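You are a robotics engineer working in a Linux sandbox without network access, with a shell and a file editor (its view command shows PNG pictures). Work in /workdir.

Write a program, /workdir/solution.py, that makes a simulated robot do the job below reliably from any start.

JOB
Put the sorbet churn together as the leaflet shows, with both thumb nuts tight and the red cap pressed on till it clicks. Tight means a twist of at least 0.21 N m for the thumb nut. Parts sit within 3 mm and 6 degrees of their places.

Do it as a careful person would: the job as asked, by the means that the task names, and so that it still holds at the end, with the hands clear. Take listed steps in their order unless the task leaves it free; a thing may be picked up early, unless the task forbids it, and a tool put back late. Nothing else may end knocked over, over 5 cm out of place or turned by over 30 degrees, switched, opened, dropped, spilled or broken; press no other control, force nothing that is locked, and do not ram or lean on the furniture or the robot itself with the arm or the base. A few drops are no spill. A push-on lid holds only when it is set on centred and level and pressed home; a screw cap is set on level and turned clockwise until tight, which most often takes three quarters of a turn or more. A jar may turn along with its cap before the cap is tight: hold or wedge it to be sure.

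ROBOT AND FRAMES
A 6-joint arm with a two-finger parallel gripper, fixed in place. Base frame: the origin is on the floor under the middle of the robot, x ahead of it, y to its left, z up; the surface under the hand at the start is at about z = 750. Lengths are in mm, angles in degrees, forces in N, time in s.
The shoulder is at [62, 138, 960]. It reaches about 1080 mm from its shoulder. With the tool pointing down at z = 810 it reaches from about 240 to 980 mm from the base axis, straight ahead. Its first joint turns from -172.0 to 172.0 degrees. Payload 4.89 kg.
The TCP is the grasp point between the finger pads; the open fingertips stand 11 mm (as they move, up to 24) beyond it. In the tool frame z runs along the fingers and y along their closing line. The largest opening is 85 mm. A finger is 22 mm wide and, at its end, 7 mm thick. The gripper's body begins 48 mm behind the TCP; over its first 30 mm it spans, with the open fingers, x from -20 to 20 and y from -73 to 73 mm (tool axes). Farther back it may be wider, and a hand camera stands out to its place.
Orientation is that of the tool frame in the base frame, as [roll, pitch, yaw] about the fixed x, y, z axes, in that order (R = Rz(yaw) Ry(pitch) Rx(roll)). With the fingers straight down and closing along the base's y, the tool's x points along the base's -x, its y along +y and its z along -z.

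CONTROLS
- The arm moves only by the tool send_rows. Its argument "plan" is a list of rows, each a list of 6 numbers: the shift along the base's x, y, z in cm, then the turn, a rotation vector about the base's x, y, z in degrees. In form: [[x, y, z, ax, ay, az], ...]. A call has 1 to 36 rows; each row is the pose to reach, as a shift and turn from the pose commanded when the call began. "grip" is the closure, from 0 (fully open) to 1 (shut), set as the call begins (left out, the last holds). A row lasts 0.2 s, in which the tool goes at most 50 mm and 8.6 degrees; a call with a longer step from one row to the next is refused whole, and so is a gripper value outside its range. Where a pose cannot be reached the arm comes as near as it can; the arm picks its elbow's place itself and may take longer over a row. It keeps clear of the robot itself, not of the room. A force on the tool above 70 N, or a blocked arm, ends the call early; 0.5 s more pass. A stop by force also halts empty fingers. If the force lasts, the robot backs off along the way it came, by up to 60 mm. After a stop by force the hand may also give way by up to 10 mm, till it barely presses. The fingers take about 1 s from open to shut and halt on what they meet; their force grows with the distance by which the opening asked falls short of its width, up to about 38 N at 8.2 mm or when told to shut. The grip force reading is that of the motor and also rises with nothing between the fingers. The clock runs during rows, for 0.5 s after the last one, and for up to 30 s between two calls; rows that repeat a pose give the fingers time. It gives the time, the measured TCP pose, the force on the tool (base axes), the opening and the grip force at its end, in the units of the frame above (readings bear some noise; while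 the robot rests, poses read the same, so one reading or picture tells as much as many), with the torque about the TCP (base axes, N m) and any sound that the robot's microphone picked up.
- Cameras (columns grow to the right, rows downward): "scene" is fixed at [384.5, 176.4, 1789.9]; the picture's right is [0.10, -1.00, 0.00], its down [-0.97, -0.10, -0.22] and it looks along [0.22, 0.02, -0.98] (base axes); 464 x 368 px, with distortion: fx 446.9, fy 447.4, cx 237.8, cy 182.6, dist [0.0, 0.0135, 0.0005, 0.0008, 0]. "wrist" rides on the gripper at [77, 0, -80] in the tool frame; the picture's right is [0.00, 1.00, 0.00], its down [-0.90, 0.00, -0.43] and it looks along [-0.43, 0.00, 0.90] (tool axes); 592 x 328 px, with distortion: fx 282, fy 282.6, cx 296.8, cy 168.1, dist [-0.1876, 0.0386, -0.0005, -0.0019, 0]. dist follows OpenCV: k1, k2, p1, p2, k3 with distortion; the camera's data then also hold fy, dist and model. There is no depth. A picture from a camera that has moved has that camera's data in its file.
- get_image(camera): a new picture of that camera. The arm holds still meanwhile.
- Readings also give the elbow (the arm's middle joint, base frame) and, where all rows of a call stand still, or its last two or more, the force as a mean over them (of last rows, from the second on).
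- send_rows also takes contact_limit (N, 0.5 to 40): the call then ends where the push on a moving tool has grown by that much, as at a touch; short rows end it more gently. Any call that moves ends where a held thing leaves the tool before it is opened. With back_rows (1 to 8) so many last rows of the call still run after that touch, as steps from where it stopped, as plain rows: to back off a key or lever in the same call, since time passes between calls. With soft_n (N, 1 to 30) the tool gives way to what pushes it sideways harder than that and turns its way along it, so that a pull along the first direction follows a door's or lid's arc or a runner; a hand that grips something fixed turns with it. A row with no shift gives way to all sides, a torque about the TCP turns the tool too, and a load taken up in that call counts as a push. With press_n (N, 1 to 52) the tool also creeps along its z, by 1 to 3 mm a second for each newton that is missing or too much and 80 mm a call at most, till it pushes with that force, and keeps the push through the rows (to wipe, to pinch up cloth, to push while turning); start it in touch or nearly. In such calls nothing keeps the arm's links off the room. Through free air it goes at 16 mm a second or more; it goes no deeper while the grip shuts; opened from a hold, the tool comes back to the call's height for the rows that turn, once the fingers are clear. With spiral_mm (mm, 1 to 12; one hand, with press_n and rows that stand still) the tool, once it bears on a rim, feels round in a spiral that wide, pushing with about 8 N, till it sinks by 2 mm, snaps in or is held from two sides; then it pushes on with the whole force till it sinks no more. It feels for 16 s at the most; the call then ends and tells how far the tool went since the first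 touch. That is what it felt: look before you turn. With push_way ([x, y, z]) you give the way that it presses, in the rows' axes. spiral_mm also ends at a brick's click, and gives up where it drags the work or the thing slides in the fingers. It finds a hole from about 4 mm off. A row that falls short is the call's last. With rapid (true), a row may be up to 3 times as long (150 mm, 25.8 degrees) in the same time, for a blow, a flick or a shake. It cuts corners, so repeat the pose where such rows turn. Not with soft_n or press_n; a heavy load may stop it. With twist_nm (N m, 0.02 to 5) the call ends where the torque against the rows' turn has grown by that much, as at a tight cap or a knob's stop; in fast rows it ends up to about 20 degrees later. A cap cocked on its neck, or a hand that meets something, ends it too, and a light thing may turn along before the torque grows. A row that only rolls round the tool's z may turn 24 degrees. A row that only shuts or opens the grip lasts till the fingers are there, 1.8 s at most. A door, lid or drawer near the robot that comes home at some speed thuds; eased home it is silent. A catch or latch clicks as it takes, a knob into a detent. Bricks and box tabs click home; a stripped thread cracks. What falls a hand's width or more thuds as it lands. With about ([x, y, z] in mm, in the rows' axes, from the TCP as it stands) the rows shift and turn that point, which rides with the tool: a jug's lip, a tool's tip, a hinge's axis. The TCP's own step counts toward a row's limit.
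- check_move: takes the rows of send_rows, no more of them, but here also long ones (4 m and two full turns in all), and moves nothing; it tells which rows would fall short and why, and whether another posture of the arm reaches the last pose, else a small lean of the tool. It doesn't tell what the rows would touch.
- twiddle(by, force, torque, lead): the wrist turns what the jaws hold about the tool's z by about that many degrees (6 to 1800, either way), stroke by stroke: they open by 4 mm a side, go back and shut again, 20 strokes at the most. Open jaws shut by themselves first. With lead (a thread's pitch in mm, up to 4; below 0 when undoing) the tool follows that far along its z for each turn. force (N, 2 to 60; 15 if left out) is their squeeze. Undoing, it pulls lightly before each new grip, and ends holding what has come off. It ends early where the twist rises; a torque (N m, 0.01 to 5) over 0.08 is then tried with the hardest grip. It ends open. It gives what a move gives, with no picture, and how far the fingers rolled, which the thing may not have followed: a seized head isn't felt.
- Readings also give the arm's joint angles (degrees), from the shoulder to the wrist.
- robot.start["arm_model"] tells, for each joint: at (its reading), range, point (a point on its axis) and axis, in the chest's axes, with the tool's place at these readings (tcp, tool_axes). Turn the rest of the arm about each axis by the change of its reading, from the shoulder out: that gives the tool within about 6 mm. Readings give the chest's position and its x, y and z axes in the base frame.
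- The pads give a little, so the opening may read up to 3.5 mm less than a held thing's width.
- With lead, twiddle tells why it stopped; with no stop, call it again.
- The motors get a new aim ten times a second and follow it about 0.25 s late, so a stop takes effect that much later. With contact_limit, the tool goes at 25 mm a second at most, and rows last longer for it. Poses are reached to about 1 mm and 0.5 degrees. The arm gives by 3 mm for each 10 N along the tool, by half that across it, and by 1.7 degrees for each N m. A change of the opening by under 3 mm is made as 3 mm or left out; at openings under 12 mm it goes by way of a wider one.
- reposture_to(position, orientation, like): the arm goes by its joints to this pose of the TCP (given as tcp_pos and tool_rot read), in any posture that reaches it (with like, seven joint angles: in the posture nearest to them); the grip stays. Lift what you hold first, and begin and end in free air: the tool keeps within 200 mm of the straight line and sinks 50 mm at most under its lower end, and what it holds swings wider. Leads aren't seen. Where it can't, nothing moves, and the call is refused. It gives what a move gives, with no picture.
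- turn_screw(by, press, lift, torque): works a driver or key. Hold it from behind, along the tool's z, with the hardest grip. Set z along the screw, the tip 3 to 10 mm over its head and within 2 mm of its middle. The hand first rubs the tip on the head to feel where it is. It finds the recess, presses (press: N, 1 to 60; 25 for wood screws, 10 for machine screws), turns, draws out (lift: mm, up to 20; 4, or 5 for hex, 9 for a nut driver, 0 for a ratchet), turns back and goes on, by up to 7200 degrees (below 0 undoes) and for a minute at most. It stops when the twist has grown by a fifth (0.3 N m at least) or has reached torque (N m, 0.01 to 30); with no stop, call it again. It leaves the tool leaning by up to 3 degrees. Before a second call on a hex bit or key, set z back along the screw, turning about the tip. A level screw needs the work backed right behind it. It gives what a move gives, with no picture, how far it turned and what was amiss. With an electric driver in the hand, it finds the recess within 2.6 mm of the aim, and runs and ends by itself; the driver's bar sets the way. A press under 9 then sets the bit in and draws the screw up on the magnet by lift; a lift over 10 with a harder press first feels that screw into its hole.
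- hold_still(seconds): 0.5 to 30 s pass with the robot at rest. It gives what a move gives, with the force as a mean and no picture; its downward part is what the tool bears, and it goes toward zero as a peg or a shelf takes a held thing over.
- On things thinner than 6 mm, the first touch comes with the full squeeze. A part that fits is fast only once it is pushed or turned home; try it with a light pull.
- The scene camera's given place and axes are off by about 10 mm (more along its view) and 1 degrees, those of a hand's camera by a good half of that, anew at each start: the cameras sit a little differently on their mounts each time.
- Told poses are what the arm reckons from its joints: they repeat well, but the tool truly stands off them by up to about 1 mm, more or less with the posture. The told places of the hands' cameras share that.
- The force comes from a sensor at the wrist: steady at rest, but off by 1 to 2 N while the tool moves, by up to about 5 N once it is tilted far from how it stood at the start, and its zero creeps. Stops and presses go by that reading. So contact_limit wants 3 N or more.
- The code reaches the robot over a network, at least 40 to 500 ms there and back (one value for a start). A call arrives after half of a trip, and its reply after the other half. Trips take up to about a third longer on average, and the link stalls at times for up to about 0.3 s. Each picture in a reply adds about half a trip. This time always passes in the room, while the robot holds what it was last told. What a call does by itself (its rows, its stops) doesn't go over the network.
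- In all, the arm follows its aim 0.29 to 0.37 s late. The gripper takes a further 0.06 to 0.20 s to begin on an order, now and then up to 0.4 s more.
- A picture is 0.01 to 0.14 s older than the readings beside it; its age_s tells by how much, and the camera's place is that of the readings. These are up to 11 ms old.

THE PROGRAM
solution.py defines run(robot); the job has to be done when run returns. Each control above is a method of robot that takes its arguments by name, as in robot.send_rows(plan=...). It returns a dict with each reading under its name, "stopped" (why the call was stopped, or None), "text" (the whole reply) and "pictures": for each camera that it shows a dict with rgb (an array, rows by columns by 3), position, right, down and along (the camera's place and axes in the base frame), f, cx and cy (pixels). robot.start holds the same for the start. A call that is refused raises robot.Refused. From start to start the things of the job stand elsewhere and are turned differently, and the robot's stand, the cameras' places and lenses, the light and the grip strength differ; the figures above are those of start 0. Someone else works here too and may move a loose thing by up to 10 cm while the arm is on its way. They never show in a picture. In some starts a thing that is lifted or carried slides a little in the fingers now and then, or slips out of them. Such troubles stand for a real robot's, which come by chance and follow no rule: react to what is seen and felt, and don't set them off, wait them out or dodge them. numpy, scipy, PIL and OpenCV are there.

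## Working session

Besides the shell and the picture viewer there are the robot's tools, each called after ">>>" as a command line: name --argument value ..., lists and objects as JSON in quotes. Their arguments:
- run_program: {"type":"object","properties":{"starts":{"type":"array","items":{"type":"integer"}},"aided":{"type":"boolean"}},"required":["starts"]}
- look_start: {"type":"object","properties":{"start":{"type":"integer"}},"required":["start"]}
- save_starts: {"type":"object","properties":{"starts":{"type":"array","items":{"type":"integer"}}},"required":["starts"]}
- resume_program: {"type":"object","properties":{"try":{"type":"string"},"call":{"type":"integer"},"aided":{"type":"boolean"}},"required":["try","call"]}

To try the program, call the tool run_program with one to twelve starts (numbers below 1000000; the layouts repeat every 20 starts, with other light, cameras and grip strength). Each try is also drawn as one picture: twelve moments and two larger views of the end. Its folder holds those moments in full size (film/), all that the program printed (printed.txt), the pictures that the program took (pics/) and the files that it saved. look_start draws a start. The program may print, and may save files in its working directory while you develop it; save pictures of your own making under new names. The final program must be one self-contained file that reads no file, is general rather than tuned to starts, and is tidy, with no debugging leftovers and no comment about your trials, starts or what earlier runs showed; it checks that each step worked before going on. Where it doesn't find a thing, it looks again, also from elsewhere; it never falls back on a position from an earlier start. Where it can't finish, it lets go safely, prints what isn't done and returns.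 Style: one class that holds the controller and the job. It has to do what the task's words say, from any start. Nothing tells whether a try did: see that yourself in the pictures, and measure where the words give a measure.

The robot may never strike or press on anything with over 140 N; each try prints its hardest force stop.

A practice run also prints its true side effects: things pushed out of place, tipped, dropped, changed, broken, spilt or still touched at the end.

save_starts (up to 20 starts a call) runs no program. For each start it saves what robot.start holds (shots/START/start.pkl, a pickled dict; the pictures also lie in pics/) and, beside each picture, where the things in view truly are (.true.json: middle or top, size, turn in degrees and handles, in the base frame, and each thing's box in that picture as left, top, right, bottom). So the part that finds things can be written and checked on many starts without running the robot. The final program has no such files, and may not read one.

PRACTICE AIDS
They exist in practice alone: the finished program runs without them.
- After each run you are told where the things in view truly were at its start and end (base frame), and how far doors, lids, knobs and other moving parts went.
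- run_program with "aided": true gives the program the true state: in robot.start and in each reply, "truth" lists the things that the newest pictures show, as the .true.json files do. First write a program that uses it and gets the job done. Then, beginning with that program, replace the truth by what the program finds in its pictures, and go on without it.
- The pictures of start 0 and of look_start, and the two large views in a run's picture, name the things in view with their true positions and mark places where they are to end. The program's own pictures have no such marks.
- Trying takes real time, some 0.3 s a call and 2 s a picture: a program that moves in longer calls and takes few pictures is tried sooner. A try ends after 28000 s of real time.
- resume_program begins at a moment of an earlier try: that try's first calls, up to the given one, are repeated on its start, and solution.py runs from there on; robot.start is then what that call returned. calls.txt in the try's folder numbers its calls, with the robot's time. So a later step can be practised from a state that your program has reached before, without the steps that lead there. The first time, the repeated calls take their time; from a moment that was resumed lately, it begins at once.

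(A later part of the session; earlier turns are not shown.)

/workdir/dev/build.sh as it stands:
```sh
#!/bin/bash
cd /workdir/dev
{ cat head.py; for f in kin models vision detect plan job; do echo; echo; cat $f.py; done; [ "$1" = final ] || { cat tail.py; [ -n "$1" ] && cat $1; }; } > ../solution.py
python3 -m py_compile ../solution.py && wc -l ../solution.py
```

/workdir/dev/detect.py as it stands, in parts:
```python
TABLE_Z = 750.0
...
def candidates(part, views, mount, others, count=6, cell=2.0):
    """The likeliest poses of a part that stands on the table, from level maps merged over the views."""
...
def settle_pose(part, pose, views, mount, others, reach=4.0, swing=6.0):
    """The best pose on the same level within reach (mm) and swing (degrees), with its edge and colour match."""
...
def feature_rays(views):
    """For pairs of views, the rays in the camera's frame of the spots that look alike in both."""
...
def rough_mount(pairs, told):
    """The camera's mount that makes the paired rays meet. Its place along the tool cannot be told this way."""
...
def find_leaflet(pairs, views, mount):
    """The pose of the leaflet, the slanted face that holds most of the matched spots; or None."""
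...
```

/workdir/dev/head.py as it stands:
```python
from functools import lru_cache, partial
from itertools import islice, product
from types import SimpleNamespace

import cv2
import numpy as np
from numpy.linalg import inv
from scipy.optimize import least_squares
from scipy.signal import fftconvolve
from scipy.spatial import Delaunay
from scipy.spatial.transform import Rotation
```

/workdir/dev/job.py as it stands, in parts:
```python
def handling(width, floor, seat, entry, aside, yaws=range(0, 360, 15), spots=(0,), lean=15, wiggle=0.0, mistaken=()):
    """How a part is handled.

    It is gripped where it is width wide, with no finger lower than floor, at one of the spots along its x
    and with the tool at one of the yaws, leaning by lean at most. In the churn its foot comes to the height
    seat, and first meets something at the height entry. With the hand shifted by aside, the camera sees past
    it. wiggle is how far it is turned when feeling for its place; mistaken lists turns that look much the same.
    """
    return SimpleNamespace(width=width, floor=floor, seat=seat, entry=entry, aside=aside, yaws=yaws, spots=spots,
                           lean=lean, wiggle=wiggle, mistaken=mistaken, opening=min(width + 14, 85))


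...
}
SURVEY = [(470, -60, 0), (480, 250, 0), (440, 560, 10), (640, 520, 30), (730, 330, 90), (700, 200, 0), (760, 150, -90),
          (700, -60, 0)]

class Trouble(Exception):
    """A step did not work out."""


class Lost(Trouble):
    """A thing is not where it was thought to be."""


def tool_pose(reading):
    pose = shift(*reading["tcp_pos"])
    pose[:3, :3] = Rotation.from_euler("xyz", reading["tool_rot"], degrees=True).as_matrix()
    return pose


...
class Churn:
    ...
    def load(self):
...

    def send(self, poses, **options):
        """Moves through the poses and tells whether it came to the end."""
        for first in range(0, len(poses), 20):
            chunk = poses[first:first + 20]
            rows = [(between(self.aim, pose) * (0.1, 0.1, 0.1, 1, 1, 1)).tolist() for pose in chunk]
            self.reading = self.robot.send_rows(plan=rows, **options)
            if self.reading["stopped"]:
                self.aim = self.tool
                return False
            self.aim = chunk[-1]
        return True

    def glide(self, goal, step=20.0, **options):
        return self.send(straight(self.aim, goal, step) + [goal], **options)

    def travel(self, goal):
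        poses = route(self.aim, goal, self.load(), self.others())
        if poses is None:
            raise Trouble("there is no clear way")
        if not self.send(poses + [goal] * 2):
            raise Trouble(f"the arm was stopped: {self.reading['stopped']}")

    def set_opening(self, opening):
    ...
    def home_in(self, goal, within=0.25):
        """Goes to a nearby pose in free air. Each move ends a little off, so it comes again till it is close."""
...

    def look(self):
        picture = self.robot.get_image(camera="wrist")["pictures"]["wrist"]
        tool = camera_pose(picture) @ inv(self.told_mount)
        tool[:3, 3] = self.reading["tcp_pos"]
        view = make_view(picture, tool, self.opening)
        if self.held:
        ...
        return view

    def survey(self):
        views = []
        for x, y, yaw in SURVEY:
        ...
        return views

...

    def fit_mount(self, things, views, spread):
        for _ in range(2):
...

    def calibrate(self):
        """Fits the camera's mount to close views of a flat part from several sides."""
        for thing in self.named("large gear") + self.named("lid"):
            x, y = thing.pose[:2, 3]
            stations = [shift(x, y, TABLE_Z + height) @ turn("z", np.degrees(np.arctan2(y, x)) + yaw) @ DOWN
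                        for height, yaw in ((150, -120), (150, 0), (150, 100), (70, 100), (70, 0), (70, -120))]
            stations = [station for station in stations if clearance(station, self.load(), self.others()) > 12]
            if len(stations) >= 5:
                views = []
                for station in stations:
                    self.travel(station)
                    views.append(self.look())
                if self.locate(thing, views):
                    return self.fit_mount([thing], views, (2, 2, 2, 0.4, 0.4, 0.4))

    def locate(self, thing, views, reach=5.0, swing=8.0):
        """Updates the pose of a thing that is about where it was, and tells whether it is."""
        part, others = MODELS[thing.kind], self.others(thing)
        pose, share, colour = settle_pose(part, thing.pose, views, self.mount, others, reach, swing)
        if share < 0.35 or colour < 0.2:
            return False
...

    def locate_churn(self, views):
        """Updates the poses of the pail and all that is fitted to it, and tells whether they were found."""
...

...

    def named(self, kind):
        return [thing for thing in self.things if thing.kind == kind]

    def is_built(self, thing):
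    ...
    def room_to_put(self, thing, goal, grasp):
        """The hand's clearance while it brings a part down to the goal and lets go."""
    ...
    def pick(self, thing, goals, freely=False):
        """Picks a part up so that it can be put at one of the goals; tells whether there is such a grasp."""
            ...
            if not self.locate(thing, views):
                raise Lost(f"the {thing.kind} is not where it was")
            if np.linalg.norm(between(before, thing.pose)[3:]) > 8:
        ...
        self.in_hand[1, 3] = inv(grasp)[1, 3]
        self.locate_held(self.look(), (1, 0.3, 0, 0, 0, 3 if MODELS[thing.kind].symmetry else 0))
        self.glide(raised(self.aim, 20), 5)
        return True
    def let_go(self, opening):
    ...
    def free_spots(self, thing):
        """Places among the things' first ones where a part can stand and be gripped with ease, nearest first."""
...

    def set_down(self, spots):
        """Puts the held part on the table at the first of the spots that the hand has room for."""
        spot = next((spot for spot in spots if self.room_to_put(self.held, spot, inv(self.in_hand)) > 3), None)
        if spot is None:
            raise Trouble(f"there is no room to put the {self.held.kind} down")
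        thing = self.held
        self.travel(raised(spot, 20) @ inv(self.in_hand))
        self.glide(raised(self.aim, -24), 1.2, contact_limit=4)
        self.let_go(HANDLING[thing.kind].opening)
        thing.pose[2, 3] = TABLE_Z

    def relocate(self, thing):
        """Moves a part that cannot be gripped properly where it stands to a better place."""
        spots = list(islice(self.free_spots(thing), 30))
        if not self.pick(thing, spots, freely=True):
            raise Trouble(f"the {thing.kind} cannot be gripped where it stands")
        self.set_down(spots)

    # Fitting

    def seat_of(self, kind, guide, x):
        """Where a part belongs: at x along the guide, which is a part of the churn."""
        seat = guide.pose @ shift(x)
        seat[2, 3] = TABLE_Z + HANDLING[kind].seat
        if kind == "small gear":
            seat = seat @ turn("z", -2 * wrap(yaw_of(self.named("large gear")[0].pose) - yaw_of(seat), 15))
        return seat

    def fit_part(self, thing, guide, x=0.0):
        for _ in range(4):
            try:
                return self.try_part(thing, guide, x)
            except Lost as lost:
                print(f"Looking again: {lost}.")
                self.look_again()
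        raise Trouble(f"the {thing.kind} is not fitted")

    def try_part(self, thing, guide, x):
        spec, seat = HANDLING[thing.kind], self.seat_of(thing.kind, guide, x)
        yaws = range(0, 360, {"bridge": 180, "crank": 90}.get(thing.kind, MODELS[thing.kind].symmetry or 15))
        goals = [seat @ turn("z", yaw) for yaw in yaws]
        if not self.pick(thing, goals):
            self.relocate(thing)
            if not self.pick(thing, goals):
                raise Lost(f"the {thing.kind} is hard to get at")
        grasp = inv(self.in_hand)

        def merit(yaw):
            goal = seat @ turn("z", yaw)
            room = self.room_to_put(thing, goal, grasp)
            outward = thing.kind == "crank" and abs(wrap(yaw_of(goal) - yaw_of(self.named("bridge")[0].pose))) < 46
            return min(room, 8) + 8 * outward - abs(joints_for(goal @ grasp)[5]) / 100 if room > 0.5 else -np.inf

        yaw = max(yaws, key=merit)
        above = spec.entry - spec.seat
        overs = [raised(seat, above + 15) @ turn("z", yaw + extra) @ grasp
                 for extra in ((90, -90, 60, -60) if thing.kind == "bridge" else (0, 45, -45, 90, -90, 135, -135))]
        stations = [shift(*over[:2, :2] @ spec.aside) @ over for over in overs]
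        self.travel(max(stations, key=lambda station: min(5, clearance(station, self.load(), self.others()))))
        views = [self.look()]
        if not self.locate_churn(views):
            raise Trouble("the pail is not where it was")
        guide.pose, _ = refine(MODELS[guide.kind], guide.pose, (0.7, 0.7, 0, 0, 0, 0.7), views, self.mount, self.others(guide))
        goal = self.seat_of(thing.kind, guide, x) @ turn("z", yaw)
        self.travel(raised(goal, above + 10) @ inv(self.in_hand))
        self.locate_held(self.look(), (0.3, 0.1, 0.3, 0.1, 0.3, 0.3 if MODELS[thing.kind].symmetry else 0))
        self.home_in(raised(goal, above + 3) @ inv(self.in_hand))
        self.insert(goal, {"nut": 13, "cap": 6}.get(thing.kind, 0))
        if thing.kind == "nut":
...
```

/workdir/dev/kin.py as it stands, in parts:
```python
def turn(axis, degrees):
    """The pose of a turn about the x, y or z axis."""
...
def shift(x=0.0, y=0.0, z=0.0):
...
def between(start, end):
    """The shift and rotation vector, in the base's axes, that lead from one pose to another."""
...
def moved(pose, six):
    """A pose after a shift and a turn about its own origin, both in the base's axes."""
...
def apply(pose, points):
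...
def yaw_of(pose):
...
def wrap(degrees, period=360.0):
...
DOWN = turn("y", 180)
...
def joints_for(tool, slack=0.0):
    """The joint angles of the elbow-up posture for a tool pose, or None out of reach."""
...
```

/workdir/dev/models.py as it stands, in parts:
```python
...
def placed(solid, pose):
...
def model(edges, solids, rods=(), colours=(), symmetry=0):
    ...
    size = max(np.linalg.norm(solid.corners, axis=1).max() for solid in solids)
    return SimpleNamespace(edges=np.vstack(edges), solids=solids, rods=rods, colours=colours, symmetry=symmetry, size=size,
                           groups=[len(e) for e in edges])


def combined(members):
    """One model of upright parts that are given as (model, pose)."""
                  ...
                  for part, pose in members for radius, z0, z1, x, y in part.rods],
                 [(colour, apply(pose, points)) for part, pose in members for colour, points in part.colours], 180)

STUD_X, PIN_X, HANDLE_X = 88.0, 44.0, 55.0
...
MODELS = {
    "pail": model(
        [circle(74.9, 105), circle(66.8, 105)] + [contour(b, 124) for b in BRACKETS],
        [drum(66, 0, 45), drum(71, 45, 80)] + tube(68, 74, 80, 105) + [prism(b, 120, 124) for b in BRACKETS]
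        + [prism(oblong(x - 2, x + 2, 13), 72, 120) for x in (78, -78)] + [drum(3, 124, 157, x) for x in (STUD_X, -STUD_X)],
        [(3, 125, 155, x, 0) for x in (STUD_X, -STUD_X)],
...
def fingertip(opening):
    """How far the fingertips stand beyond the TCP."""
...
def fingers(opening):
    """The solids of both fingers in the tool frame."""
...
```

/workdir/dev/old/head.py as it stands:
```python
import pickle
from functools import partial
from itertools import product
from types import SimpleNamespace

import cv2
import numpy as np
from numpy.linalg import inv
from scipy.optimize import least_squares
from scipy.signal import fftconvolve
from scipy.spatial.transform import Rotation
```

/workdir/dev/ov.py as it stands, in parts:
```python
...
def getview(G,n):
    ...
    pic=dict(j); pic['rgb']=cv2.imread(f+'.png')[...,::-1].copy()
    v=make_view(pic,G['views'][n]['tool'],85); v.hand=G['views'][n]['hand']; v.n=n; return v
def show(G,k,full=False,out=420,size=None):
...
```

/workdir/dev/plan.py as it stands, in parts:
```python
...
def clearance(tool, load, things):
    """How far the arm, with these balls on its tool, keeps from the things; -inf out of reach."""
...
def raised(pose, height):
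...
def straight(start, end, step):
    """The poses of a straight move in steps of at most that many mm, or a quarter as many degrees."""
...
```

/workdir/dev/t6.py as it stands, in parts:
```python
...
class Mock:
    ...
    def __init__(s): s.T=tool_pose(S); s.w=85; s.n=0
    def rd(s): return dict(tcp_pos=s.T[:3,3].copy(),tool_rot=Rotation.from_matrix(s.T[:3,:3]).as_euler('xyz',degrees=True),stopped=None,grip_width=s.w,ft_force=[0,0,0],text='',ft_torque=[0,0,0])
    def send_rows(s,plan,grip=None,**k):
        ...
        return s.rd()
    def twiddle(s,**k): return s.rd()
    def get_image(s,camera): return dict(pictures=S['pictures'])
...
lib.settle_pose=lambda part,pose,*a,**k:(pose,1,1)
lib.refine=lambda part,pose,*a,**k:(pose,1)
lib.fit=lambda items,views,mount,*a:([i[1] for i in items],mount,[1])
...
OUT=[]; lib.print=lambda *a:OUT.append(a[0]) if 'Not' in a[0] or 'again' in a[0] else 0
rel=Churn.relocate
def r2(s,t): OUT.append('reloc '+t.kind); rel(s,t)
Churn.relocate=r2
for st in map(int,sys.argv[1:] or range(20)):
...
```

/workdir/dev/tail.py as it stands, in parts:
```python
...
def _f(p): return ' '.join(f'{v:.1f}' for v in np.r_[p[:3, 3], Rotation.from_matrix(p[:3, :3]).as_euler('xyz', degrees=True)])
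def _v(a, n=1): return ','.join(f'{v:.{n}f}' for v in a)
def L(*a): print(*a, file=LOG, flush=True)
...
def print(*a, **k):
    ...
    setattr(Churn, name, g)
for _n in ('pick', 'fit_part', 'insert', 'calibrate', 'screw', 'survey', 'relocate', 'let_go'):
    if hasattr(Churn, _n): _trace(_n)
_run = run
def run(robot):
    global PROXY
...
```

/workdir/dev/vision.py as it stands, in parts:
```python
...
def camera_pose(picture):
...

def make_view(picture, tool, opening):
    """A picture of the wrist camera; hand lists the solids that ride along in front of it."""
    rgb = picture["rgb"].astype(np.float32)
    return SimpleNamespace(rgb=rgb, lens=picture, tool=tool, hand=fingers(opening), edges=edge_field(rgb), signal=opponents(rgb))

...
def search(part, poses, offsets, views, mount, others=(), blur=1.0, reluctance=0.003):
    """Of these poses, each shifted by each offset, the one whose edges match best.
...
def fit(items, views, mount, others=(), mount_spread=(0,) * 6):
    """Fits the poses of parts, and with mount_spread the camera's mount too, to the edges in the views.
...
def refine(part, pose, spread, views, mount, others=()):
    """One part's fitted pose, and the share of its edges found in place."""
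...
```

```bash
cd /workdir/dev && ./lg 013_start10 '#179' '#189' 330; cat > x3.py <<'E'

def _run(robot):
    for k in range(3):
        r = robot.twiddle(by=360, force=20, torque=0.3, lead=1.0)
        print(r['tcp_pos'], r['stopped'], [l for l in r['text'].split('\n')][-6:], [k for k in r])
        if k == 0: print(r['text'])
E
./build.sh x3.py
```

```text
#179 3r[-34.4,-1.2,-5.0,0,0,-0.2]  p=808.6,257.1,945.7 r=179.7,0,-178.7 F=1.0,-0.6,-0.1 T=0.08,0.13,0.02 w=28.0
fit89 whole v[180] 808.6 257.2 929.2 0.3 -0.0 1.3 d=0.0,0,-0.1,0,0,0.0 s=0.73
#181 2r[0,0,-6.9]  p=808.5,256.9,938.7 r=179.7,0,-178.7 F=-0.3,-1.2,-0.1 T=0.19,-0.06,0.02 w=28.0
== insert
#182 20r[0,0,-23.7] cl4 p=808.9,257.2,925.8 r=179.7,0,-178.7 F=0.7,-0.4,-0.3 T=0.03,0.02,0.00 w=28.0 STOP13 changed by as much as was asked; the commanded pose now lies on the row's line, as far along as the tool got
>> nut height 6.8 [ 0.2  0.5  6.8  0.2 -0.1  0.1]
== screw
#183 twiddle {'by': 720, 'force': 20, 'torque': 0.3, 'lead': 1.0} p=809.2,257.7,924.6 r=178.8,0,-178.6 F=-0.2,-0.5,-0.4 T=0.08,-0.03,0.03 w=42.0 fingers rolled: 720.0 | strokes: 6
#184 twiddle {'by': 720, 'force': 20, 'torque': 0.3, 'lead': 1.0} p=809.3,257.7,921.8 r=178.4,0.2,-178.9 F=1.0,-0.4,-0.4 T=0.06,0.14,0.03 w=42.0 fingers rolled: 720.0 | strokes: 6
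#185 twiddle {'by': 720, 'force': 20, 'torque': 0.3, 'lead': 1.0} p=808.7,258.1,919.9 r=178.1,0,-178.1 F=0.0,-0.7,-0.5 T=0.10,-0.01,0.03 w=42.0 fingers rolled: 720.0 | strokes: 6
== let_go
#186 2r[0,0,0] {'grip': 0.51} p=808.7,258.1,919.9 r=178.1,0,-178.1 F=-0.3,-0.7,-0.4 T=0.11,-0.04,0.03 w=42.0
#188 9r[0,-1.5,45.0]  p=808.6,257.1,964.2 r=178.1,0.1,-178.1 F=0.8,-0.4,-0.8 T=0.05,0.09,0.01 w=42.0
#189 2r[0,0,0] {'grip': 0.0} p=808.5,257.1,964.1 r=178.1,0,-178.1 F=0.8,-0.4,-0.9 T=0.06,0.09,0.01 w=85.2
1225 ../solution.py
```

>>> resume_program --try "013_start10" --call 185

```text
start 10: the program ran to its end; ended at 643 s after 3 calls; force stops 0; side effects: none; picture: runs/014_start10/film.png
truly, at the start (base frame, mm): churn pail middle [725.0, 232.0, 828.0], turned -163.0 degrees; churn canister middle [769.0, 423.0, 800.0], turned 95.0 degrees; churn dasher middle [675.0, 560.0, 825.0], turned -34.0 degrees; canister lid middle [566.0, 400.0, 762.0], turned -166.0 degrees; gear bridge middle [532.0, 143.0, 773.0], turned -90.0 degrees; large gear middle [772.0, 63.0, 760.0], turned -105.0 degrees; small gear middle [676.0, 9.0, 778.0], turned 72.0 degrees; churn crank middle [803.0, -43.0, 772.0], turned 74.0 degrees; thumb nut middle [672.0, 393.0, 758.0], turned 140.0 degrees; thumb nut middle [711.0, -52.0, 758.0], turned 47.0 degrees; shaft cap middle [810.0, -128.0, 757.0], turned -146.0 degrees
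truly, at the end (base frame, mm): churn pail middle [725.0, 232.0, 828.0], turned -162.0 degrees; churn canister middle [726.0, 233.0, 814.0], turned 81.0 degrees; churn dasher middle [726.0, 233.0, 843.0], turned -73.0 degrees; canister lid middle [725.0, 232.0, 869.0], turned 167.0 degrees; gear bridge middle [725.0, 232.0, 898.0], turned -163.0 degrees; small gear middle [676.0, 9.0, 778.0], turned 72.0 degrees; churn crank middle [803.0, -43.0, 772.0], turned 74.0 degrees; thumb nut middle [809.0, 259.0, 899.0], turned 90.0 degrees; thumb nut middle [711.0, -52.0, 758.0], turned 47.0 degrees; shaft cap middle [810.0, -128.0, 757.0], turned -146.0 degrees; leaflet middle [974.0, 73.0, 883.0], turned -88.0 degrees
[808.6, 258.2, 920.1] the twist at the wrist rose to the torque asked for ['elbow: [354.2, 53.1, 1262.0]', 'chest position: [0.0, -0.0, 960.1]', 'chest axes: [[1.0, 0.0, 0.0], [0.0, 1.0, 0.0], [0.0, 0.0, 1.0]]', 'fingers rolled: 28.0', 'strokes: 2', 'stopped: the twist at the wrist rose to the torque asked for'] ['stopped', 'text', 'time', 'tcp_pos', 'tool_rot', 'ft_force', 'mean force', 'ft_torque', 'grip_width', 'grip_force', 'joint angles', 'elbow', 'chest position', 'chest axes', 'fingers rolled', 'strokes', 'pictures']
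time: 564.9
tcp_pos: [808.6, 258.2, 920.1]
tool_rot: [178.9, 0.8, -160.3]
ft_force: [0.5, -0.4, 0.0]
mean force: [0.63, -0.28, -0.06]
ft_torque: [0.06, 0.05, 0.01]
grip_width: 41.6
grip_force: 0.2
joint angles: [8.9, 44.7, 0.0, 60.3, 105.5, 88.8, -10.9]
elbow: [354.2, 53.1, 1262.0]
chest position: [0.0, -0.0, 960.1]
chest axes: [[1.0, 0.0, 0.0], [0.0, 1.0, 0.0], [0.0, 0.0, 1.0]]
fingers rolled: 28.0
strokes: 2
stopped: the twist at the wrist rose to the torque asked for
[808.7, 258.3, 920.1] the twist at the wrist rose to the torque asked for ['elbow: [354.2, 54.2, 1262.0]', 'chest position: [0.0, -0.0, 960.1]', 'chest axes: [[1.0, 0.0, 0.0], [0.0, 1.0, 0.0], [0.0, 0.0, 1.0]]', 'fingers rolled: 0.0', 'strokes: 2', 'stopped: the twist at the wrist rose to the torque asked for'] ['stopped', 'text', 'time', 'tcp_pos', 'tool_rot', 'ft_force', 'mean force', 'ft_torque', 'grip_width', 'grip_force', 'joint angles', 'elbow', 'chest position', 'chest axes', 'fingers rolled', 'strokes', 'pictures']
[808.6, 258.4, 920.1] the twist at the wrist rose to the torque asked for ['elbow: [352.9, 53.0, 1263.0]', 'chest position: [0.0, -0.0, 960.1]', 'chest axes: [[1.0, 0.0, 0.0], [0.0, 1.0, 0.0], [0.0, 0.0, 1.0]]', 'fingers rolled: 275.0', 'strokes: 8', 'stopped: the twist at the wrist rose to the torque asked for'] ['stopped', 'text', 'time', 'tcp_pos', 'tool_rot', 'ft_force', 'mean force', 'ft_torque', 'grip_width', 'grip_force', 'joint angles', 'elbow', 'chest position', 'chest axes', 'fingers rolled', 'strokes', 'pictures']
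```

```bash
cd /workdir/dev && cat > x3.py <<'E'

def _run(robot):
    r = robot.send_rows(plan=[[0,0,0,0,0,0]]*2, grip=1.0)
    r = robot.send_rows(plan=[[0,0,0,0,0,0]]*3)
    print(r['grip_width'], r['grip_force'], r['ft_torque'], r['ft_force'])
    for k in range(22):
        r = robot.send_rows(plan=[[0,0,0,0,0,-1.5],[0,0,0,0,0,-3],[0,0,0,0,0,-3],[0,0,0,0,0,-3]])
        print(r['tool_rot'][2], r['grip_width'], r['ft_torque'][2], r['ft_force'], r.get('heard', ''), r['stopped'] or '')
        if abs(r['ft_torque'][2]) > 0.5: break
E
./build.sh x3.py
```

```text
1228 ../solution.py
```

>>> resume_program --try "013_start10" --call 185

```text
start 10: the program ran to its end; ended at 589 s after 24 calls; force stops 0; side effects: churn nut1 is still touched; picture: runs/015_start10/film.png
truly, at the start (base frame, mm): churn pail middle [725.0, 232.0, 828.0], turned -163.0 degrees; churn canister middle [769.0, 423.0, 800.0], turned 95.0 degrees; churn dasher middle [675.0, 560.0, 825.0], turned -34.0 degrees; canister lid middle [566.0, 400.0, 762.0], turned -166.0 degrees; gear bridge middle [532.0, 143.0, 773.0], turned -90.0 degrees; large gear middle [772.0, 63.0, 760.0], turned -105.0 degrees; small gear middle [676.0, 9.0, 778.0], turned 72.0 degrees; churn crank middle [803.0, -43.0, 772.0], turned 74.0 degrees; thumb nut middle [672.0, 393.0, 758.0], turned 140.0 degrees; thumb nut middle [711.0, -52.0, 758.0], turned 47.0 degrees; shaft cap middle [810.0, -128.0, 757.0], turned -146.0 degrees
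truly, at the end (base frame, mm): churn pail middle [725.0, 232.0, 828.0], turned -162.0 degrees; churn canister middle [726.0, 233.0, 814.0], turned 81.0 degrees; churn dasher middle [726.0, 233.0, 843.0], turned -73.0 degrees; canister lid middle [725.0, 232.0, 869.0], turned 167.0 degrees; gear bridge middle [725.0, 232.0, 898.0], turned -163.0 degrees; large gear middle [772.0, 63.0, 760.0], turned -105.0 degrees; small gear middle [676.0, 9.0, 778.0], turned 72.0 degrees; churn crank middle [803.0, -43.0, 772.0], turned 74.0 degrees; thumb nut middle [809.0, 259.0, 899.0], turned 92.0 degrees; thumb nut middle [711.0, -52.0, 758.0], turned 47.0 degrees; shaft cap middle [810.0, -128.0, 757.0], turned -146.0 degrees; leaflet middle [974.0, 73.0, 883.0], turned -88.0 degrees
27.6 21.6 [0.09, -0.02, 0.02] [0.0, -0.8, -0.2]
179.0 27.6 0.05 [0.3, -0.9, -0.5]  
175.9 27.6 0.11 [0.5, -1.3, -0.4]  
173.1 27.6 0.08 [0.0, -0.8, 0.1]  
170.0 27.6 0.08 [0.2, -1.7, -0.4]  
166.9 27.6 0.09 [1.1, -0.7, -0.8]  
164.1 27.6 0.06 [-0.5, -0.8, -0.4]  
161.0 27.2 0.09 [0.5, -1.2, -0.8]  
157.9 27.2 0.08 [0.2, -0.4, -0.5]  
155.1 27.2 0.12 [0.5, -0.4, -0.1]  
152.2 27.2 0.14 [0.7, -1.6, -0.4]  
149.0 27.2 0.17 [1.6, -0.6, -0.7]  
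146.2 27.2 0.19 [-0.5, -0.7, 0.4]  
143.0 27.2 0.23 [-0.3, -1.3, 0.3]  
140.3 27.2 0.24 [1.0, 0.5, -0.1]  
137.2 27.6 0.27 [1.0, -0.8, -0.5]  
134.2 27.6 0.26 [0.3, -1.4, -0.8]  
131.0 27.6 0.24 [1.1, -0.2, -0.5]  
128.0 28.0 0.26 [1.5, -0.6, -1.1]  
125.0 28.0 0.22 [1.4, -0.8, -0.5]  
122.2 28.0 0.18 [-0.3, -2.0, 0.0]  
119.0 28.0 0.21 [2.1, 0.1, -0.9]  
115.9 28.0 0.11 [0.1, -0.7, -0.3]
```

```bash
cd /workdir/dev && ./lg 013_start10 '>> cap height' 'The cap is' 190 | cut -c1-190; python3 - <<'E'
import pickle,glob
for f in glob.glob('../runs/*/log.pkl'):
    try: G=pickle.load(open(f,'rb'))
    except Exception as e: continue
    for n,name,kw,o in G.get('texts',[]):
        if 'heard' in o['text']: print(f[8:20],n,{k:v for k,v in o.items() if 'hear' in k or 'sound' in k})
E
grep -h "^fit" ../runs/013_start10/log.txt | awk 'NR>56' | grep -v whole | tail -42 | cut -c1-110 | awk 'NR%1==0' | grep -B0 -E " (8[5-9][0-9]|9[0-9][0-9]|76[0-9])\.[0-9] -?0\.0 -?0\.0 "
```

```text
>> cap height 2.7 [ 0.3  0.1  2.7 -0.1  0.1  0. ]
#273 4r[0,0,-2.0]  p=725.0,232.2,939.7 r=-179.8,-0.1,-132.6 F=0.7,-0.2,4.1 T=0.03,0.11,0.01 w=18.0
#274 4r[0,0,-2.0]  p=725.2,232.2,939.5 r=-179.7,0,-132.6 F=0.3,-0.5,8.1 T=0.09,0.15,0.02 w=18.0
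#275 4r[0,0,-2.0]  p=725.0,232.5,938.5 r=-179.8,0,-132.6 F=-1.0,-0.2,10.4 T=0.12,0.10,0.02 w=18.0 heard: snap
#276 4r[0,0,-2.0]  p=725.1,232.6,938.4 r=-179.7,0,-132.6 F=-1.3,-0.7,14.1 T=0.09,0.14,0.02 w=18.0
#277 4r[0,0,-2.0]  p=725.3,232.5,937.1 r=-179.7,0.1,-132.6 F=-1.3,-0.3,15.6 T=0.04,0.10,0.01 w=18.0
#278 4r[0,0,-2.0]  p=725.1,232.4,935.9 r=-179.6,0.2,-132.6 F=0.3,0.2,15.6 T=0.06,0.12,0.01 w=18.0
#279 4r[0,0,-2.0]  p=725.5,232.4,934.1 r=-179.6,0.2,-132.6 F=0.2,0.4,16.9 T=0.02,0.20,0.02 w=18.0
#280 4r[0,0,-2.0]  p=725.5,232.3,934.0 r=-179.6,0.2,-132.6 F=-0.2,0.1,19.8 T=0.07,0.19,0.02 w=18.0
#281 6r[0,0,9.0]  p=725.1,232.2,934.1 r=-179.7,0.1,-132.6 F=2.1,0.5,3.9 T=0.06,0.05,0.03 w=18.0
== let_go
#282 2r[0,0,0] {'grip': 0.63} p=725.2,232.2,934.1 r=-179.7,0.1,-132.6 F=1.0,-0.2,0.2 T=0.00,0.12,0.03 w=32.0
#284 9r[-0.1,0.2,45.0]  p=725.0,232.2,977.3 r=-179.7,0.1,-132.6 F=0.5,0.1,-0.9 T=-0.04,0.04,0.01 w=32.0
#285 2r[0,0,0] {'grip': 0.0} p=725.0,232.2,977.2 r=-179.7,0.1,-132.6 F=0.6,0.2,-0.8 T=-0.06,0.07,0.01 w=85.2
fit121 cap v[287] 725.9 233.0 908.4 0.0 0.0 62.7 d=0.9,1.1,1.4,0,0,0.0 s=0.59
>> The cap is fitted.
013_start10/ 275 {'heard': 'snap'}
fit83 bridge v[162] 724.8 231.0 874.8 0.0 0.0 -163.4 d=-0.0,-0.1,0.1,0.0,0.0,0.1 s=0.80
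--
fit90 nut v[191] 808.7 258.6 890.7 0.0 0.0 18.2 d=-0.3,-0.3,-0.3,0.0,0.0,0.7 s=0.55
--
fit97 nut v[225] 640.7 205.7 891.1 0.0 0.0 49.1 d=-0.9,0.3,-0.5,0.0,0.0,0.6 s=0.52
--
fit112 dasher v[241] 724.6 232.8 767.6 0.0 0.0 17.5 d=-0.3,0.5,0.0,0.0,0.0,0.1 s=0.31
fit114 large gear v[252] 724.2 232.1 891.4 0.0 0.0 107.6 d=-0.1,0.0,0.1,0.0,0.0,-0.2 s=0.73
--
fit119 dasher v[267] 724.6 231.8 767.6 0.0 0.0 17.7 d=-0.3,-0.8,0.0,0.0,0.0,-0.0 s=0.55
fit121 cap v[287] 725.9 233.0 908.4 0.0 0.0 62.7 d=0.9,1.1,1.4,0.0,0.0,0.0 s=0.59
--
fit130 bridge v[305] 724.7 232.0 874.8 0.0 0.0 -162.9 d=-0.6,0.3,0.0,0.0,0.0,0.3 s=0.72
fit132 small gear v[316] 682.1 218.8 890.9 0.0 0.0 105.0 d=-0.1,-0.1,0.2,0.0,0.0,-0.8 s=0.54
--
fit137 small gear v[333] 681.9 218.6 890.9 0.0 0.0 104.9 d=-0.2,-0.2,0.0,0.0,0.0,-0.0 s=0.49
fit139 crank v[345] 682.0 218.6 928.7 0.0 0.0 -164.6 d=-0.3,-0.3,0.4,0.0,0.0,0.5 s=0.62Traceback (most recent call last):
  File "<stdin>", line 5, in <module>
AttributeError: 'list' object has no attribute 'get'
```

```bash
cd /workdir/dev && cp job.py old/job_013.py && python3 - <<'E'
s=open('job.py').read()
def rep(a,b,cnt=1):
    global s
    assert s.count(a)>=1,a
    s=s.replace(a,b,cnt)
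def between_(a,b,new):
    global s
    i=s.index(a); j=s.index(b,i); s=s[:i]+new+s[j:]
between_('def handling(','SURVEY =','''def handling(width, floor, seat, entry, aside, yaws=range(0, 360, 15), spots=(0,), lean=15, short=0, wiggle=0, mistaken=()):
    """How a part is handled.

    It is gripped where it is width wide, with no finger lower than floor, at one of the spots along its x
    and with the tool at one of the yaws, leaning by lean at most. In the churn its foot comes to the height
    seat; it first meets something at the height entry, and stays short of its seat until it is fastened.
    With the hand shifted by aside, the camera sees past it. wiggle is how far it is turned when feeling for
    its place; mistaken lists turns that look much the same.
    """
    return SimpleNamespace(width=width, floor=floor, seat=seat, entry=entry, aside=aside, yaws=yaws, spots=spots, lean=lean,
                           short=short, wiggle=wiggle, mistaken=mistaken, opening=min(width + 14, 85))


HANDLING = {
    "canister": handling(80, 80, 14, 160, (-55, 0), lean=45),
    "dasher": handling(10, 103, 17.5, 160, (-55, 0), lean=45),
    "lid": handling(25.5, 11.5, 107, 169, (-55, 0)),
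    "bridge": handling(36, 4, 125, 169, (-50, 38), (0, 180), (0, -40, -60, 70, -80, 85), lean=0, wiggle=0.5, mistaken=(180,)),
    "nut": handling(28, 4, 141, 157, (-35, 0), range(15, 360, 30), lean=0, short=8),
    "large gear": handling(23.6, 9.5, 141, 169, (-45, 0), np.arange(11.25, 360, 22.5), wiggle=5, mistaken=range(15, 90, 15)),
    "cap": handling(17.7, 2.5, 161, 169, (-30, 0), short=2),
    "small gear": handling(18.5, 14, 141, 171, (-35, 0), np.arange(22.5, 360, 45), wiggle=7, mistaken=(30, 60)),
    "crank": handling(24.8, 2, 177, 197, (-35, 0), (0, 180, 25, -25, 155, -155), wiggle=4),
}
''')
between_('class Trouble','def tool_pose','''class Trouble(Exception):
    """The job cannot go on."""


class Setback(Trouble):
    """A step did not work out, but may after a new look round."""


''')
s=s.replace('raise Lost(','raise Setback(')
between_('    def send(','    def glide','''    def send(self, poses, **options):
        """Moves through the poses and tells whether it came to the end."""
        for first in range(0, len(poses), 20):
            chunk = poses[first:first + 20]
            rows = [(between(self.aim, pose) * (0.1, 0.1, 0.1, 1, 1, 1)).tolist() for pose in chunk]
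            self.reading = self.robot.send_rows(plan=rows, **options)
            self.aim = self.tool if self.reading["stopped"] else chunk[-1]
            if self.held and self.reading["grip_width"] < HANDLING[self.held.kind].width - 5:
                lost, self.held = self.held, None
                raise Setback(f"the {lost.kind} has slipped out of the fingers")
            if self.reading["stopped"]:
                return False
        return True

''')
rep('raise Trouble("there is no clear way")','raise Setback("there is no clear way")')
rep('raise Trouble(f"the arm was stopped','raise Setback(f"the arm was stopped')
between_('    def survey(','    def fit_mount','''    def surveys(self):
        """Yields views of the whole table, then more and more of them, taken from other places."""
        views = []
        for dx, dy, dyaw in ((0, 0, 0), (-40, 70, 40), (-10, -70, -40)):
            for x, y, yaw in SURVEY:
                station = shift(x + dx, y + dy, TABLE_Z + 295) @ turn("z", yaw + dyaw) @ DOWN
                if clearance(station, self.load(), self.others()) > 15:
                    self.travel(station)
                    views.append(self.look())
            yield views

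    def find(self, part, views, others, least_share=0.28):
        """The pose of the best match for a part on the table, or None."""
        matches = [settle_pose(part, pose, views, self.mount, others) for pose in candidates(part, views, self.mount, others, 3)]
        matches = [(share * colour, pose) for pose, share, colour in matches if share > least_share and colour > 0.3]
        return max(matches, key=lambda match: match[0])[1] if matches else None

    def take_stock(self):
        """Finds all things, and on the way how the camera sits on the hand."""
        for views in self.surveys():
            pairs = feature_rays(views)
            self.mount = rough_mount(pairs, self.mount)
            found = [(MODELS[kind], self.find(MODELS[kind], views, (), 0)) for kind in ("pail", "bridge", "lid")]
            items = [(part, pose, (3, 3, 0, 0, 0, 2)) for part, pose in found if pose is not None]
            for heights in ((-8, 0, 8), (0,)):
                fits = [fit(items, views, raised(self.mount, height), (), (4, 4, 4, 0.5, 0.5, 0.5)) for height in heights]
                poses, self.mount, _ = max(fits, key=lambda result: result[2].sum())
                items = [(part, pose, spread) for (part, _, spread), pose in zip(items, poses)]
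            leaflet = find_leaflet(pairs, views, self.mount)
            self.things, missing = [] if leaflet is None else [SimpleNamespace(kind="leaflet", pose=leaflet)], []
            for kind in ("pail", "bridge", "lid", "large gear", "crank", "cap", "canister", "dasher", "nut", "nut", "small gear"):
                pose = self.find(MODELS[kind], views, self.others())
                if pose is None:
                    missing.append(kind)
                else:
                    self.things.append(SimpleNamespace(kind=kind, pose=pose))
            if not missing:
                return
        raise Trouble(f"not to be seen: {', '.join(missing)}")

''')
between_('    def fit_mount','    def locate(','''    def calibrate(self):
        """Fits the camera's mount to close views of a flat part from several sides."""
        for thing in self.named("large gear") + self.named("lid") + self.named("crank") + self.named("bridge"):
            x, y = thing.pose[:2, 3]
            stations = [shift(x, y, TABLE_Z + height) @ turn("z", np.degrees(np.arctan2(y, x)) + yaw) @ DOWN
                        for height, yaw in ((150, -120), (150, 0), (150, 100), (70, 100), (70, 0), (70, -120))]
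            stations, views = [station for station in stations if clearance(station, self.load(), self.others()) > 12], []
            for station in stations if len(stations) >= 5 else ():
                self.travel(station)
                views.append(self.look())
                if not self.locate(thing, views[-1:]):
                    self.look_again(thing)
                    break
            if len(views) >= 5 and self.locate(thing, views):
                for _ in range(2):
                    items = [(MODELS[thing.kind], thing.pose, (3, 3, 0, 0, 0, 2))]
                    (thing.pose,), self.mount, _ = fit(items, views, self.mount, self.others(), (2, 2, 2, 0.4, 0.4, 0.4))
                return

''')
between_('    def locate_churn','    def named','''    def locate_churn(self, views, anywhere=False):
        """Updates the poses of the pail and all that is fitted to it, and tells whether they were found."""
        pail, others = self.built[0].pose, self.others(*self.built)
        whole = combined([(MODELS[thing.kind], inv(pail) @ thing.pose) for thing in self.built])
        pose, share, _ = settle_pose(whole, pail, views, self.mount, others, 4.0, 2.0)
        if share < 0.3:
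            pose = self.find(whole, views, others) if anywhere else None
            if pose is None:
                return False
            pose = pose @ turn("z", 180 * (abs(wrap(yaw_of(pose) - yaw_of(pail))) > 90))
        for thing in self.built:
            thing.pose = pose @ inv(pail) @ thing.pose
        return True

    def locate_held(self, view, spread=(0.3, 0.1, 0.3, 0.1, 0.3, 0.3)):
        """Updates the pose of the part in the hand, and tells whether it has slid or swung between the pads."""
        views, held = [SimpleNamespace(**{**vars(view), "hand": fingers(self.opening)})], MODELS[self.held.kind]
        grasp = inv(self.in_hand)
        pinch = shift(*apply(grasp, (0, 0, fingertip(self.opening) - 8))) @ turn("z", yaw_of(grasp @ DOWN))
        part, start = combined([(held, inv(pinch))], held.symmetry), view.tool @ self.in_hand @ pinch
        pose, share = refine(part, start, spread, views, self.mount)
        slides = np.array([(x, 0, z) for x in np.arange(-1.6, 1.7, 0.8) for z in np.arange(-14.4, 4.1, 0.8)]) @ start[:3, :3].T
        swings = [start @ turn("y", swing) for swing in sorted(np.arange(-30, 30.1, 1.5), key=abs)]
        slid = search(part, swings, slides, views, self.mount, (), 1.5)
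        slid, slid_share = refine(part, slid, (0.4, 0.1, 1.5, 0.1, 1, 0.3), views, self.mount)
        has_slid = slid_share > share + 0.08
        self.in_hand = inv(view.tool) @ (slid if has_slid else pose) @ inv(pinch)
        view.hand = self.hand()
        return has_slid

    def look_again(self, wanted):
        """Surveys the table anew till the churn and the wanted thing are found, and notes what has been moved."""
        for views in self.surveys():
            loose = [thing for thing in self.things if thing is not self.held and thing.kind in HANDLING and not self.is_built(thing)]
            astray = [thing for thing in loose if not self.locate(thing, views, 2.0, 2.0)]
            found = self.locate_churn(views, anywhere=True)
            for thing in astray:
                pose = self.find(MODELS[thing.kind], views, self.others(*astray))
                if pose is not None:
                    thing.pose, astray = pose, [other for other in astray if other is not thing]
            if found and all(thing is not wanted for thing in astray):
                return
        raise Trouble(f"the {wanted.kind if found else 'pail'} is not to be seen")

''')
between_('    def look(self)','    def surveys','''    def hand(self):
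        """The solids of the fingers and of what they hold, in the tool frame."""
        solids = MODELS[self.held.kind].solids if self.held else ()
        return fingers(self.opening) + [placed(solid, self.in_hand) for solid in solids]

    def look(self):
        picture = self.robot.get_image(camera="wrist")["pictures"]["wrist"]
        tool = camera_pose(picture) @ inv(self.told_mount)
        tool[:3, 3] = self.reading["tcp_pos"]
        return make_view(picture, tool, self.hand())

''')
rep('''        self.locate_held(self.look(), (1, 0.3, 0, 0, 0, 3 if MODELS[thing.kind].symmetry else 0))
''','''        self.locate_held(self.look(), (1, 0.3, 0, 0, 0, 3))
''')
between_('    def set_down','    # Fitting','''    def set_down(self, spots):
        """Puts the held part on the table at the first of the spots that the hand has room for."""
        thing = self.held
        spot = next((spot for spot in spots if self.room_to_put(thing, spot, inv(self.in_hand)) > 3), None)
        if spot is None:
            raise Trouble(f"there is no room to put the {thing.kind} down")
        self.travel(raised(spot, 25) @ inv(self.in_hand))
        self.locate_held(self.look())
        self.glide(raised(spot, 12) @ inv(self.in_hand), 5)
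        self.glide(raised(self.aim, -20), 1.2, contact_limit=4)
        self.let_go(HANDLING[thing.kind].opening)
        thing.pose[2, 3] = TABLE_Z

    def put_back(self):
        """Draws the held part out of the churn and stands it on the table."""
        below = TABLE_Z + HANDLING[self.held.kind].entry + 15 - (self.tool @ self.in_hand)[2, 3]
        if below > 0 and not self.glide(raised(self.aim, below), 3, contact_limit=8):
            raise Trouble(f"the {self.held.kind} is stuck")
        self.set_down(islice(self.free_spots(self.held), 100))

    def fetch(self, thing, goals):
        """Picks a part up; if it cannot be gripped properly where it stands, it is moved to a better place first."""
        if not self.pick(thing, goals):
            spots = list(islice(self.free_spots(thing), 30))
            if not self.pick(thing, spots, freely=True):
                raise Trouble(f"the {thing.kind} cannot be gripped where it stands")
            self.set_down(spots)
            if not self.pick(thing, goals):
                raise Setback(f"the {thing.kind} is hard to get at")

''')
s=s[:s.index('    def fit_part')]+'''    def fit_part(self, thing, guide, x=0.0):
        """Fits a part at x along the guide."""
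        spec = HANDLING[thing.kind]
        yaws = range(0, 360, {"bridge": 180, "crank": 90}.get(thing.kind, MODELS[thing.kind].symmetry or 15))
        for attempt in range(6):
            try:
                if attempt:
                    self.look_again(thing)
                if not self.held:
                    self.fetch(thing, [self.seat_of(thing.kind, guide, x) @ turn("z", yaw) for yaw in yaws])
                goal = self.bring(guide, x, yaws)
                self.insert(goal)
                break
            except Setback as setback:
                print(f"Trying again: {setback}.")
        else:
            raise Trouble(f"the {thing.kind} could not be fitted")
        if thing.kind == "nut":
            self.screw(goal)
        clicked = thing.kind == "cap" and self.press(8)
        self.let_go(spec.opening)
        thing.pose[2, 3] = goal[2, 3]
        self.built.append(thing)
        if thing.kind == "cap" and not clicked:
            self.press_with_fingertips(thing)
        self.check_seated(thing, goal)

    def bring(self, guide, x, yaws):
        """Carries the held part to just over its place, and returns that place."""
        thing, spec, grasp = self.held, HANDLING[self.held.kind], inv(self.in_hand)
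        seat, above = self.seat_of(thing.kind, guide, x), spec.entry - spec.seat

        def merit(yaw):
            goal = seat @ turn("z", yaw)
            room = self.room_to_put(thing, goal, grasp)
            outward = thing.kind == "crank" and abs(wrap(yaw_of(goal) - yaw_of(self.named("bridge")[0].pose))) < 46
            return min(room, 8) + 8 * outward - abs(joints_for(goal @ grasp)[5]) / 100 if room > 0.5 else -np.inf

        yaw = max(yaws, key=merit)
        if merit(yaw) == -np.inf:
            self.put_back()
            raise Setback(f"the {thing.kind} cannot be fitted with this grip")
        overs = [raised(seat, above + 20) @ turn("z", yaw + extra) @ grasp
                 for extra in ((90, -90, 60, -60) if thing.kind == "bridge" else (0, 45, -45, 90, -90, 135, -135))]
        stations = [shift(*over[:2, :2] @ spec.aside) @ over for over in overs]
        self.travel(max(stations, key=lambda station: min(5, clearance(station, self.load(), self.others()))))
        views = [self.look()]
        self.locate_held(views[0])
        if not self.locate_churn(views):
            raise Setback("the pail is not where it was")
        guide.pose, _ = refine(MODELS[guide.kind], guide.pose, (0.7, 0.7, 0, 0, 0, 0.7), views, self.mount, self.others(guide))
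        goal = self.seat_of(thing.kind, guide, x) @ turn("z", yaw)
        self.travel(raised(goal, above + 12) @ inv(self.in_hand))
        self.locate_held(self.look())
        self.home_in(raised(goal, above + 3) @ inv(self.in_hand))
        return goal

    def height_over(self, goal):
        return (self.tool @ self.in_hand)[2, 3] - goal[2, 3]

    def insert(self, goal):
        """Lowers the held part to the goal, and feels round for the way in wherever it bears too early."""
        kind, spec = self.held.kind, HANDLING[self.held.kind]
        level, middle, misses = np.inf, goal, 0
        for _ in range(60):
            self.glide(raised(self.aim, -self.height_over(goal) - 4), 1.2, contact_limit=4)
            has_slid = self.height_over(goal) > spec.short + 2.5 and self.locate_held(self.look(), (0,) * 6)
            height = self.height_over(goal)
            if height < spec.short + 2.5:
                return
            if has_slid:
                level, middle, misses = height, raised(goal, height), -1
            elif height < level - 2:
                level, middle, misses = height, self.tool @ self.in_hand, 0
            misses += 1
            if misses > 20:
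                break
            radius, bearing = 0.4 * np.sqrt(misses), 2.4 * misses
            six = np.array([radius * np.cos(bearing), radius * np.sin(bearing), 2, 0, 0, spec.wiggle * np.sin(1.9 * misses)])
            clear = raised(self.aim, 2)
            self.send([clear] * 2 + straight(clear, moved(middle, six) @ inv(self.in_hand), 20) * 1 + [moved(middle, six) @ inv(self.in_hand)])
        self.put_back()
        raise Setback(f"the {kind} does not go home")

    def screw(self, goal):
        """Turns the held nut down till it is tight. Between the turns the hand is set straight over the stud."""
        x, y = (self.tool @ self.in_hand)[:2, 3]
        lowest = (goal @ inv(self.in_hand))[2, 3] - 0.5
        for torque in (0.3, 0.3, 0.3, 0.3, 0.3, 0.27, 0.24):
            self.reading = self.robot.twiddle(by=720, force=20, torque=torque, lead=1.0)
            self.aim = self.tool
            if "torque asked for" in (self.reading["stopped"] or "") and self.height_over(goal) < 3:
                return
            self.glide(shift(x, y, max(self.aim[2, 3], lowest)) @ turn("z", yaw_of(self.aim @ DOWN)) @ DOWN, 5)
        self.let_go(HANDLING["nut"].opening)
        raise Trouble("a nut does not come tight")

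    def press(self, steps):
        """Presses down step by step till something clicks, eases off, and tells whether it clicked."""
        rest = self.reading["ft_force"][2]
        for _ in range(steps):
            self.glide(raised(self.aim, -1.5), 0.8)
            clicked = any(word in self.reading.get("heard", "") for word in ("snap", "click"))
            if clicked or self.reading["ft_force"][2] > rest + 35:
                break
        self.glide(self.tool, 2)
        return clicked

    def press_with_fingertips(self, cap):
        over = shift(*cap.pose[:2, 3], cap.pose[2, 3] + fingertip(0) + 25) @ turn("z", yaw_of(self.aim @ DOWN)) @ DOWN
        self.set_opening(0)
        self.home_in(over, 0.5)
        self.glide(raised(self.aim, -16), 1.2, contact_limit=4)
        clicked = self.press(12)
        self.glide(raised(self.aim, 35), 6)
        if not clicked:
            raise Trouble("the cap does not click")

    def check_seated(self, thing, goal):
        """Makes sure that a part that was let go of sits at its place."""
        self.set_opening(85)
        for station in (self.aim, raised(self.aim, 30) @ turn("z", 60), raised(self.aim, 30) @ turn("z", -60)):
            if clearance(station, self.load(), self.others()) > 2:
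                self.travel(station)
                pose, share = refine(MODELS[thing.kind], thing.pose, (1, 1, 1, 0, 0, 2), [self.look()], self.mount, self.others(thing))
                if share > 0.25 and np.linalg.norm(between(goal, pose)[:3]) < 3.5:
                    thing.pose = shift(*pose[:2, 3], goal[2, 3]) @ turn("z", yaw_of(pose))
                    return
        raise Trouble(f"the {thing.kind} is not seen at its place")

    # The job

    def assemble(self):
        self.take_stock()
        self.built = self.named("pail")
        self.work_area = Delaunay(np.vstack([apply(pose, MODELS[kind].solids[0].corners)[:, :2] for kind, pose in self.others()]))
        self.calibrate()
        one = {thing.kind: thing for thing in self.things}
        self.fit_part(one["canister"], one["pail"])
        self.fit_part(one["dasher"], one["pail"])
        self.fit_part(one["lid"], one["dasher"])
        self.fit_part(one["bridge"], one["pail"])
        for nut, x in zip(self.named("nut"), (STUD_X, -STUD_X)):
            self.fit_part(nut, one["pail"], x)
        self.fit_part(one["large gear"], one["dasher"])
        self.fit_part(one["cap"], one["dasher"])
        self.fit_part(one["small gear"], one["bridge"], PIN_X)
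        self.fit_part(one["crank"], one["small gear"])

    def leave(self):
        """Puts down what is still in the hand and takes the hand away."""
        failures = (Trouble, self.robot.Refused)
        with suppress(*failures):
            if self.held:
                self.put_back()
        with suppress(*failures):
            if self.held:
                self.glide(raised(self.aim, TABLE_Z - 4 - (self.tool @ self.in_hand)[2, 3]), 1.2, contact_limit=4)
                self.let_go(HANDLING[self.held.kind].opening)
        with suppress(*failures):
            self.travel(tool_pose(self.robot.start))

    def run(self):
        try:
            self.assemble()
            print("The churn is put together.")
        except (Trouble, self.robot.Refused) as trouble:
            left = [thing.kind for thing in self.things if thing.kind in HANDLING and not self.is_built(thing)]
            print(f"Not done: {trouble}. Not fitted: {', '.join(left) or 'nothing else'}.")
        self.leave()


def run(robot):
    Churn(robot).run()
'''
open('job.py','w').write(s)
v=open('vision.py').read()
v=v.replace('def make_view(picture, tool, opening):','def make_view(picture, tool, hand):').replace('hand=fingers(opening)','hand=hand')
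open('vision.py','w').write(v)
m=open('models.py').read()
m=m.replace('def combined(members):','def combined(members, symmetry=180):').replace('for colour, points in part.colours], 180)','for colour, points in part.colours], symmetry)')
m=m.replace(''', size=size,
                           groups=[len(e) for e in edges])''',', size=size)')
open('models.py','w').write(m)
h=open('head.py').read()
h='from contextlib import suppress\n'+h
open('head.py','w').write(h)
t=open('tail.py').read()
t=t.replace("'survey', 'relocate', 'let_go'","'look_again', 'set_down', 'let_go', 'bring', 'press', 'check_seated', 'leave'")
t=t.replace("_run = run\n","""_ho = Churn.height_over
def height_over(self, goal):
    if sys._getframe(1).f_code.co_name == 'insert' and getattr(self, '_last', None) != PROXY.n and self.reading['stopped']: self._last = PROXY.n; L('HEIGHT', self.held.kind, _v(between(goal, self.tool @ self.in_hand)))
    return _ho(self, goal)
Churn.height_over = height_over
_lh = Churn.locate_held
def locate_held(self, *a):
    b = self.in_hand; r = _lh(self, *a)
    if r: L('SLID', self.held.kind, _f(inv(b) @ self.in_hand))
    return r
Churn.locate_held = locate_held
_run = run
""")
open('tail.py','w').write(t)
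o=open('ov.py').read().replace("G['views'][n]['tool'],85)","G['views'][n]['tool'],[])"); open('ov.py','w').write(o)
E
sed -i 's/straight(clear, moved(middle, six) @ inv(self.in_hand), 20) \* 1 + \[moved(middle, six) @ inv(self.in_hand)\])/straight(clear, beside, 20) + [beside])/; s/            clear = raised(self.aim, 2)/            clear, beside = raised(self.aim, 2), moved(middle, six) @ inv(self.in_hand)/' job.py
python3 - <<'E'
t=open('/workdir/dev/t6.py').read()
t=t.replace("    def twiddle(s,**k): return s.rd()","    Refused=KeyError\n    def twiddle(s,**k): return {**s.rd(),'stopped':'torque asked for'}").replace("text='',","text='',heard='snap',")
t=t.replace("lib.refine=","lib.search=lambda part,poses,*a,**k:poses[0]\nlib.refine=")
t=t.replace("rel=Churn.relocate\ndef r2(s,t): OUT.append('reloc '+t.kind); rel(s,t)\nChurn.relocate=r2","rel=Churn.set_down\ndef r2(s,t): OUT.append('setdown '+s.held.kind); rel(s,t)\nChurn.set_down=r2")
open('/workdir/dev/t6.py','w').write(t)
E
./build.sh && time python3 t6.py 0 5 10 19
```

```text
1333 ../solution.py
0 ['setdown bridge'] 6 1735
5 [] 4 1654
10 [] 4 1600
19 ['setdown nut'] 4 1776
real	0m19.138s
user	0m19.187s
sys	0m0.152s
```

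```bash
cd /workdir/dev && sed -i 's/self.locate_held(self.look(), (0,) \* 6)/self.locate_held(self.look())/' job.py && ./build.sh
```

```text
1333 ../solution.py
```

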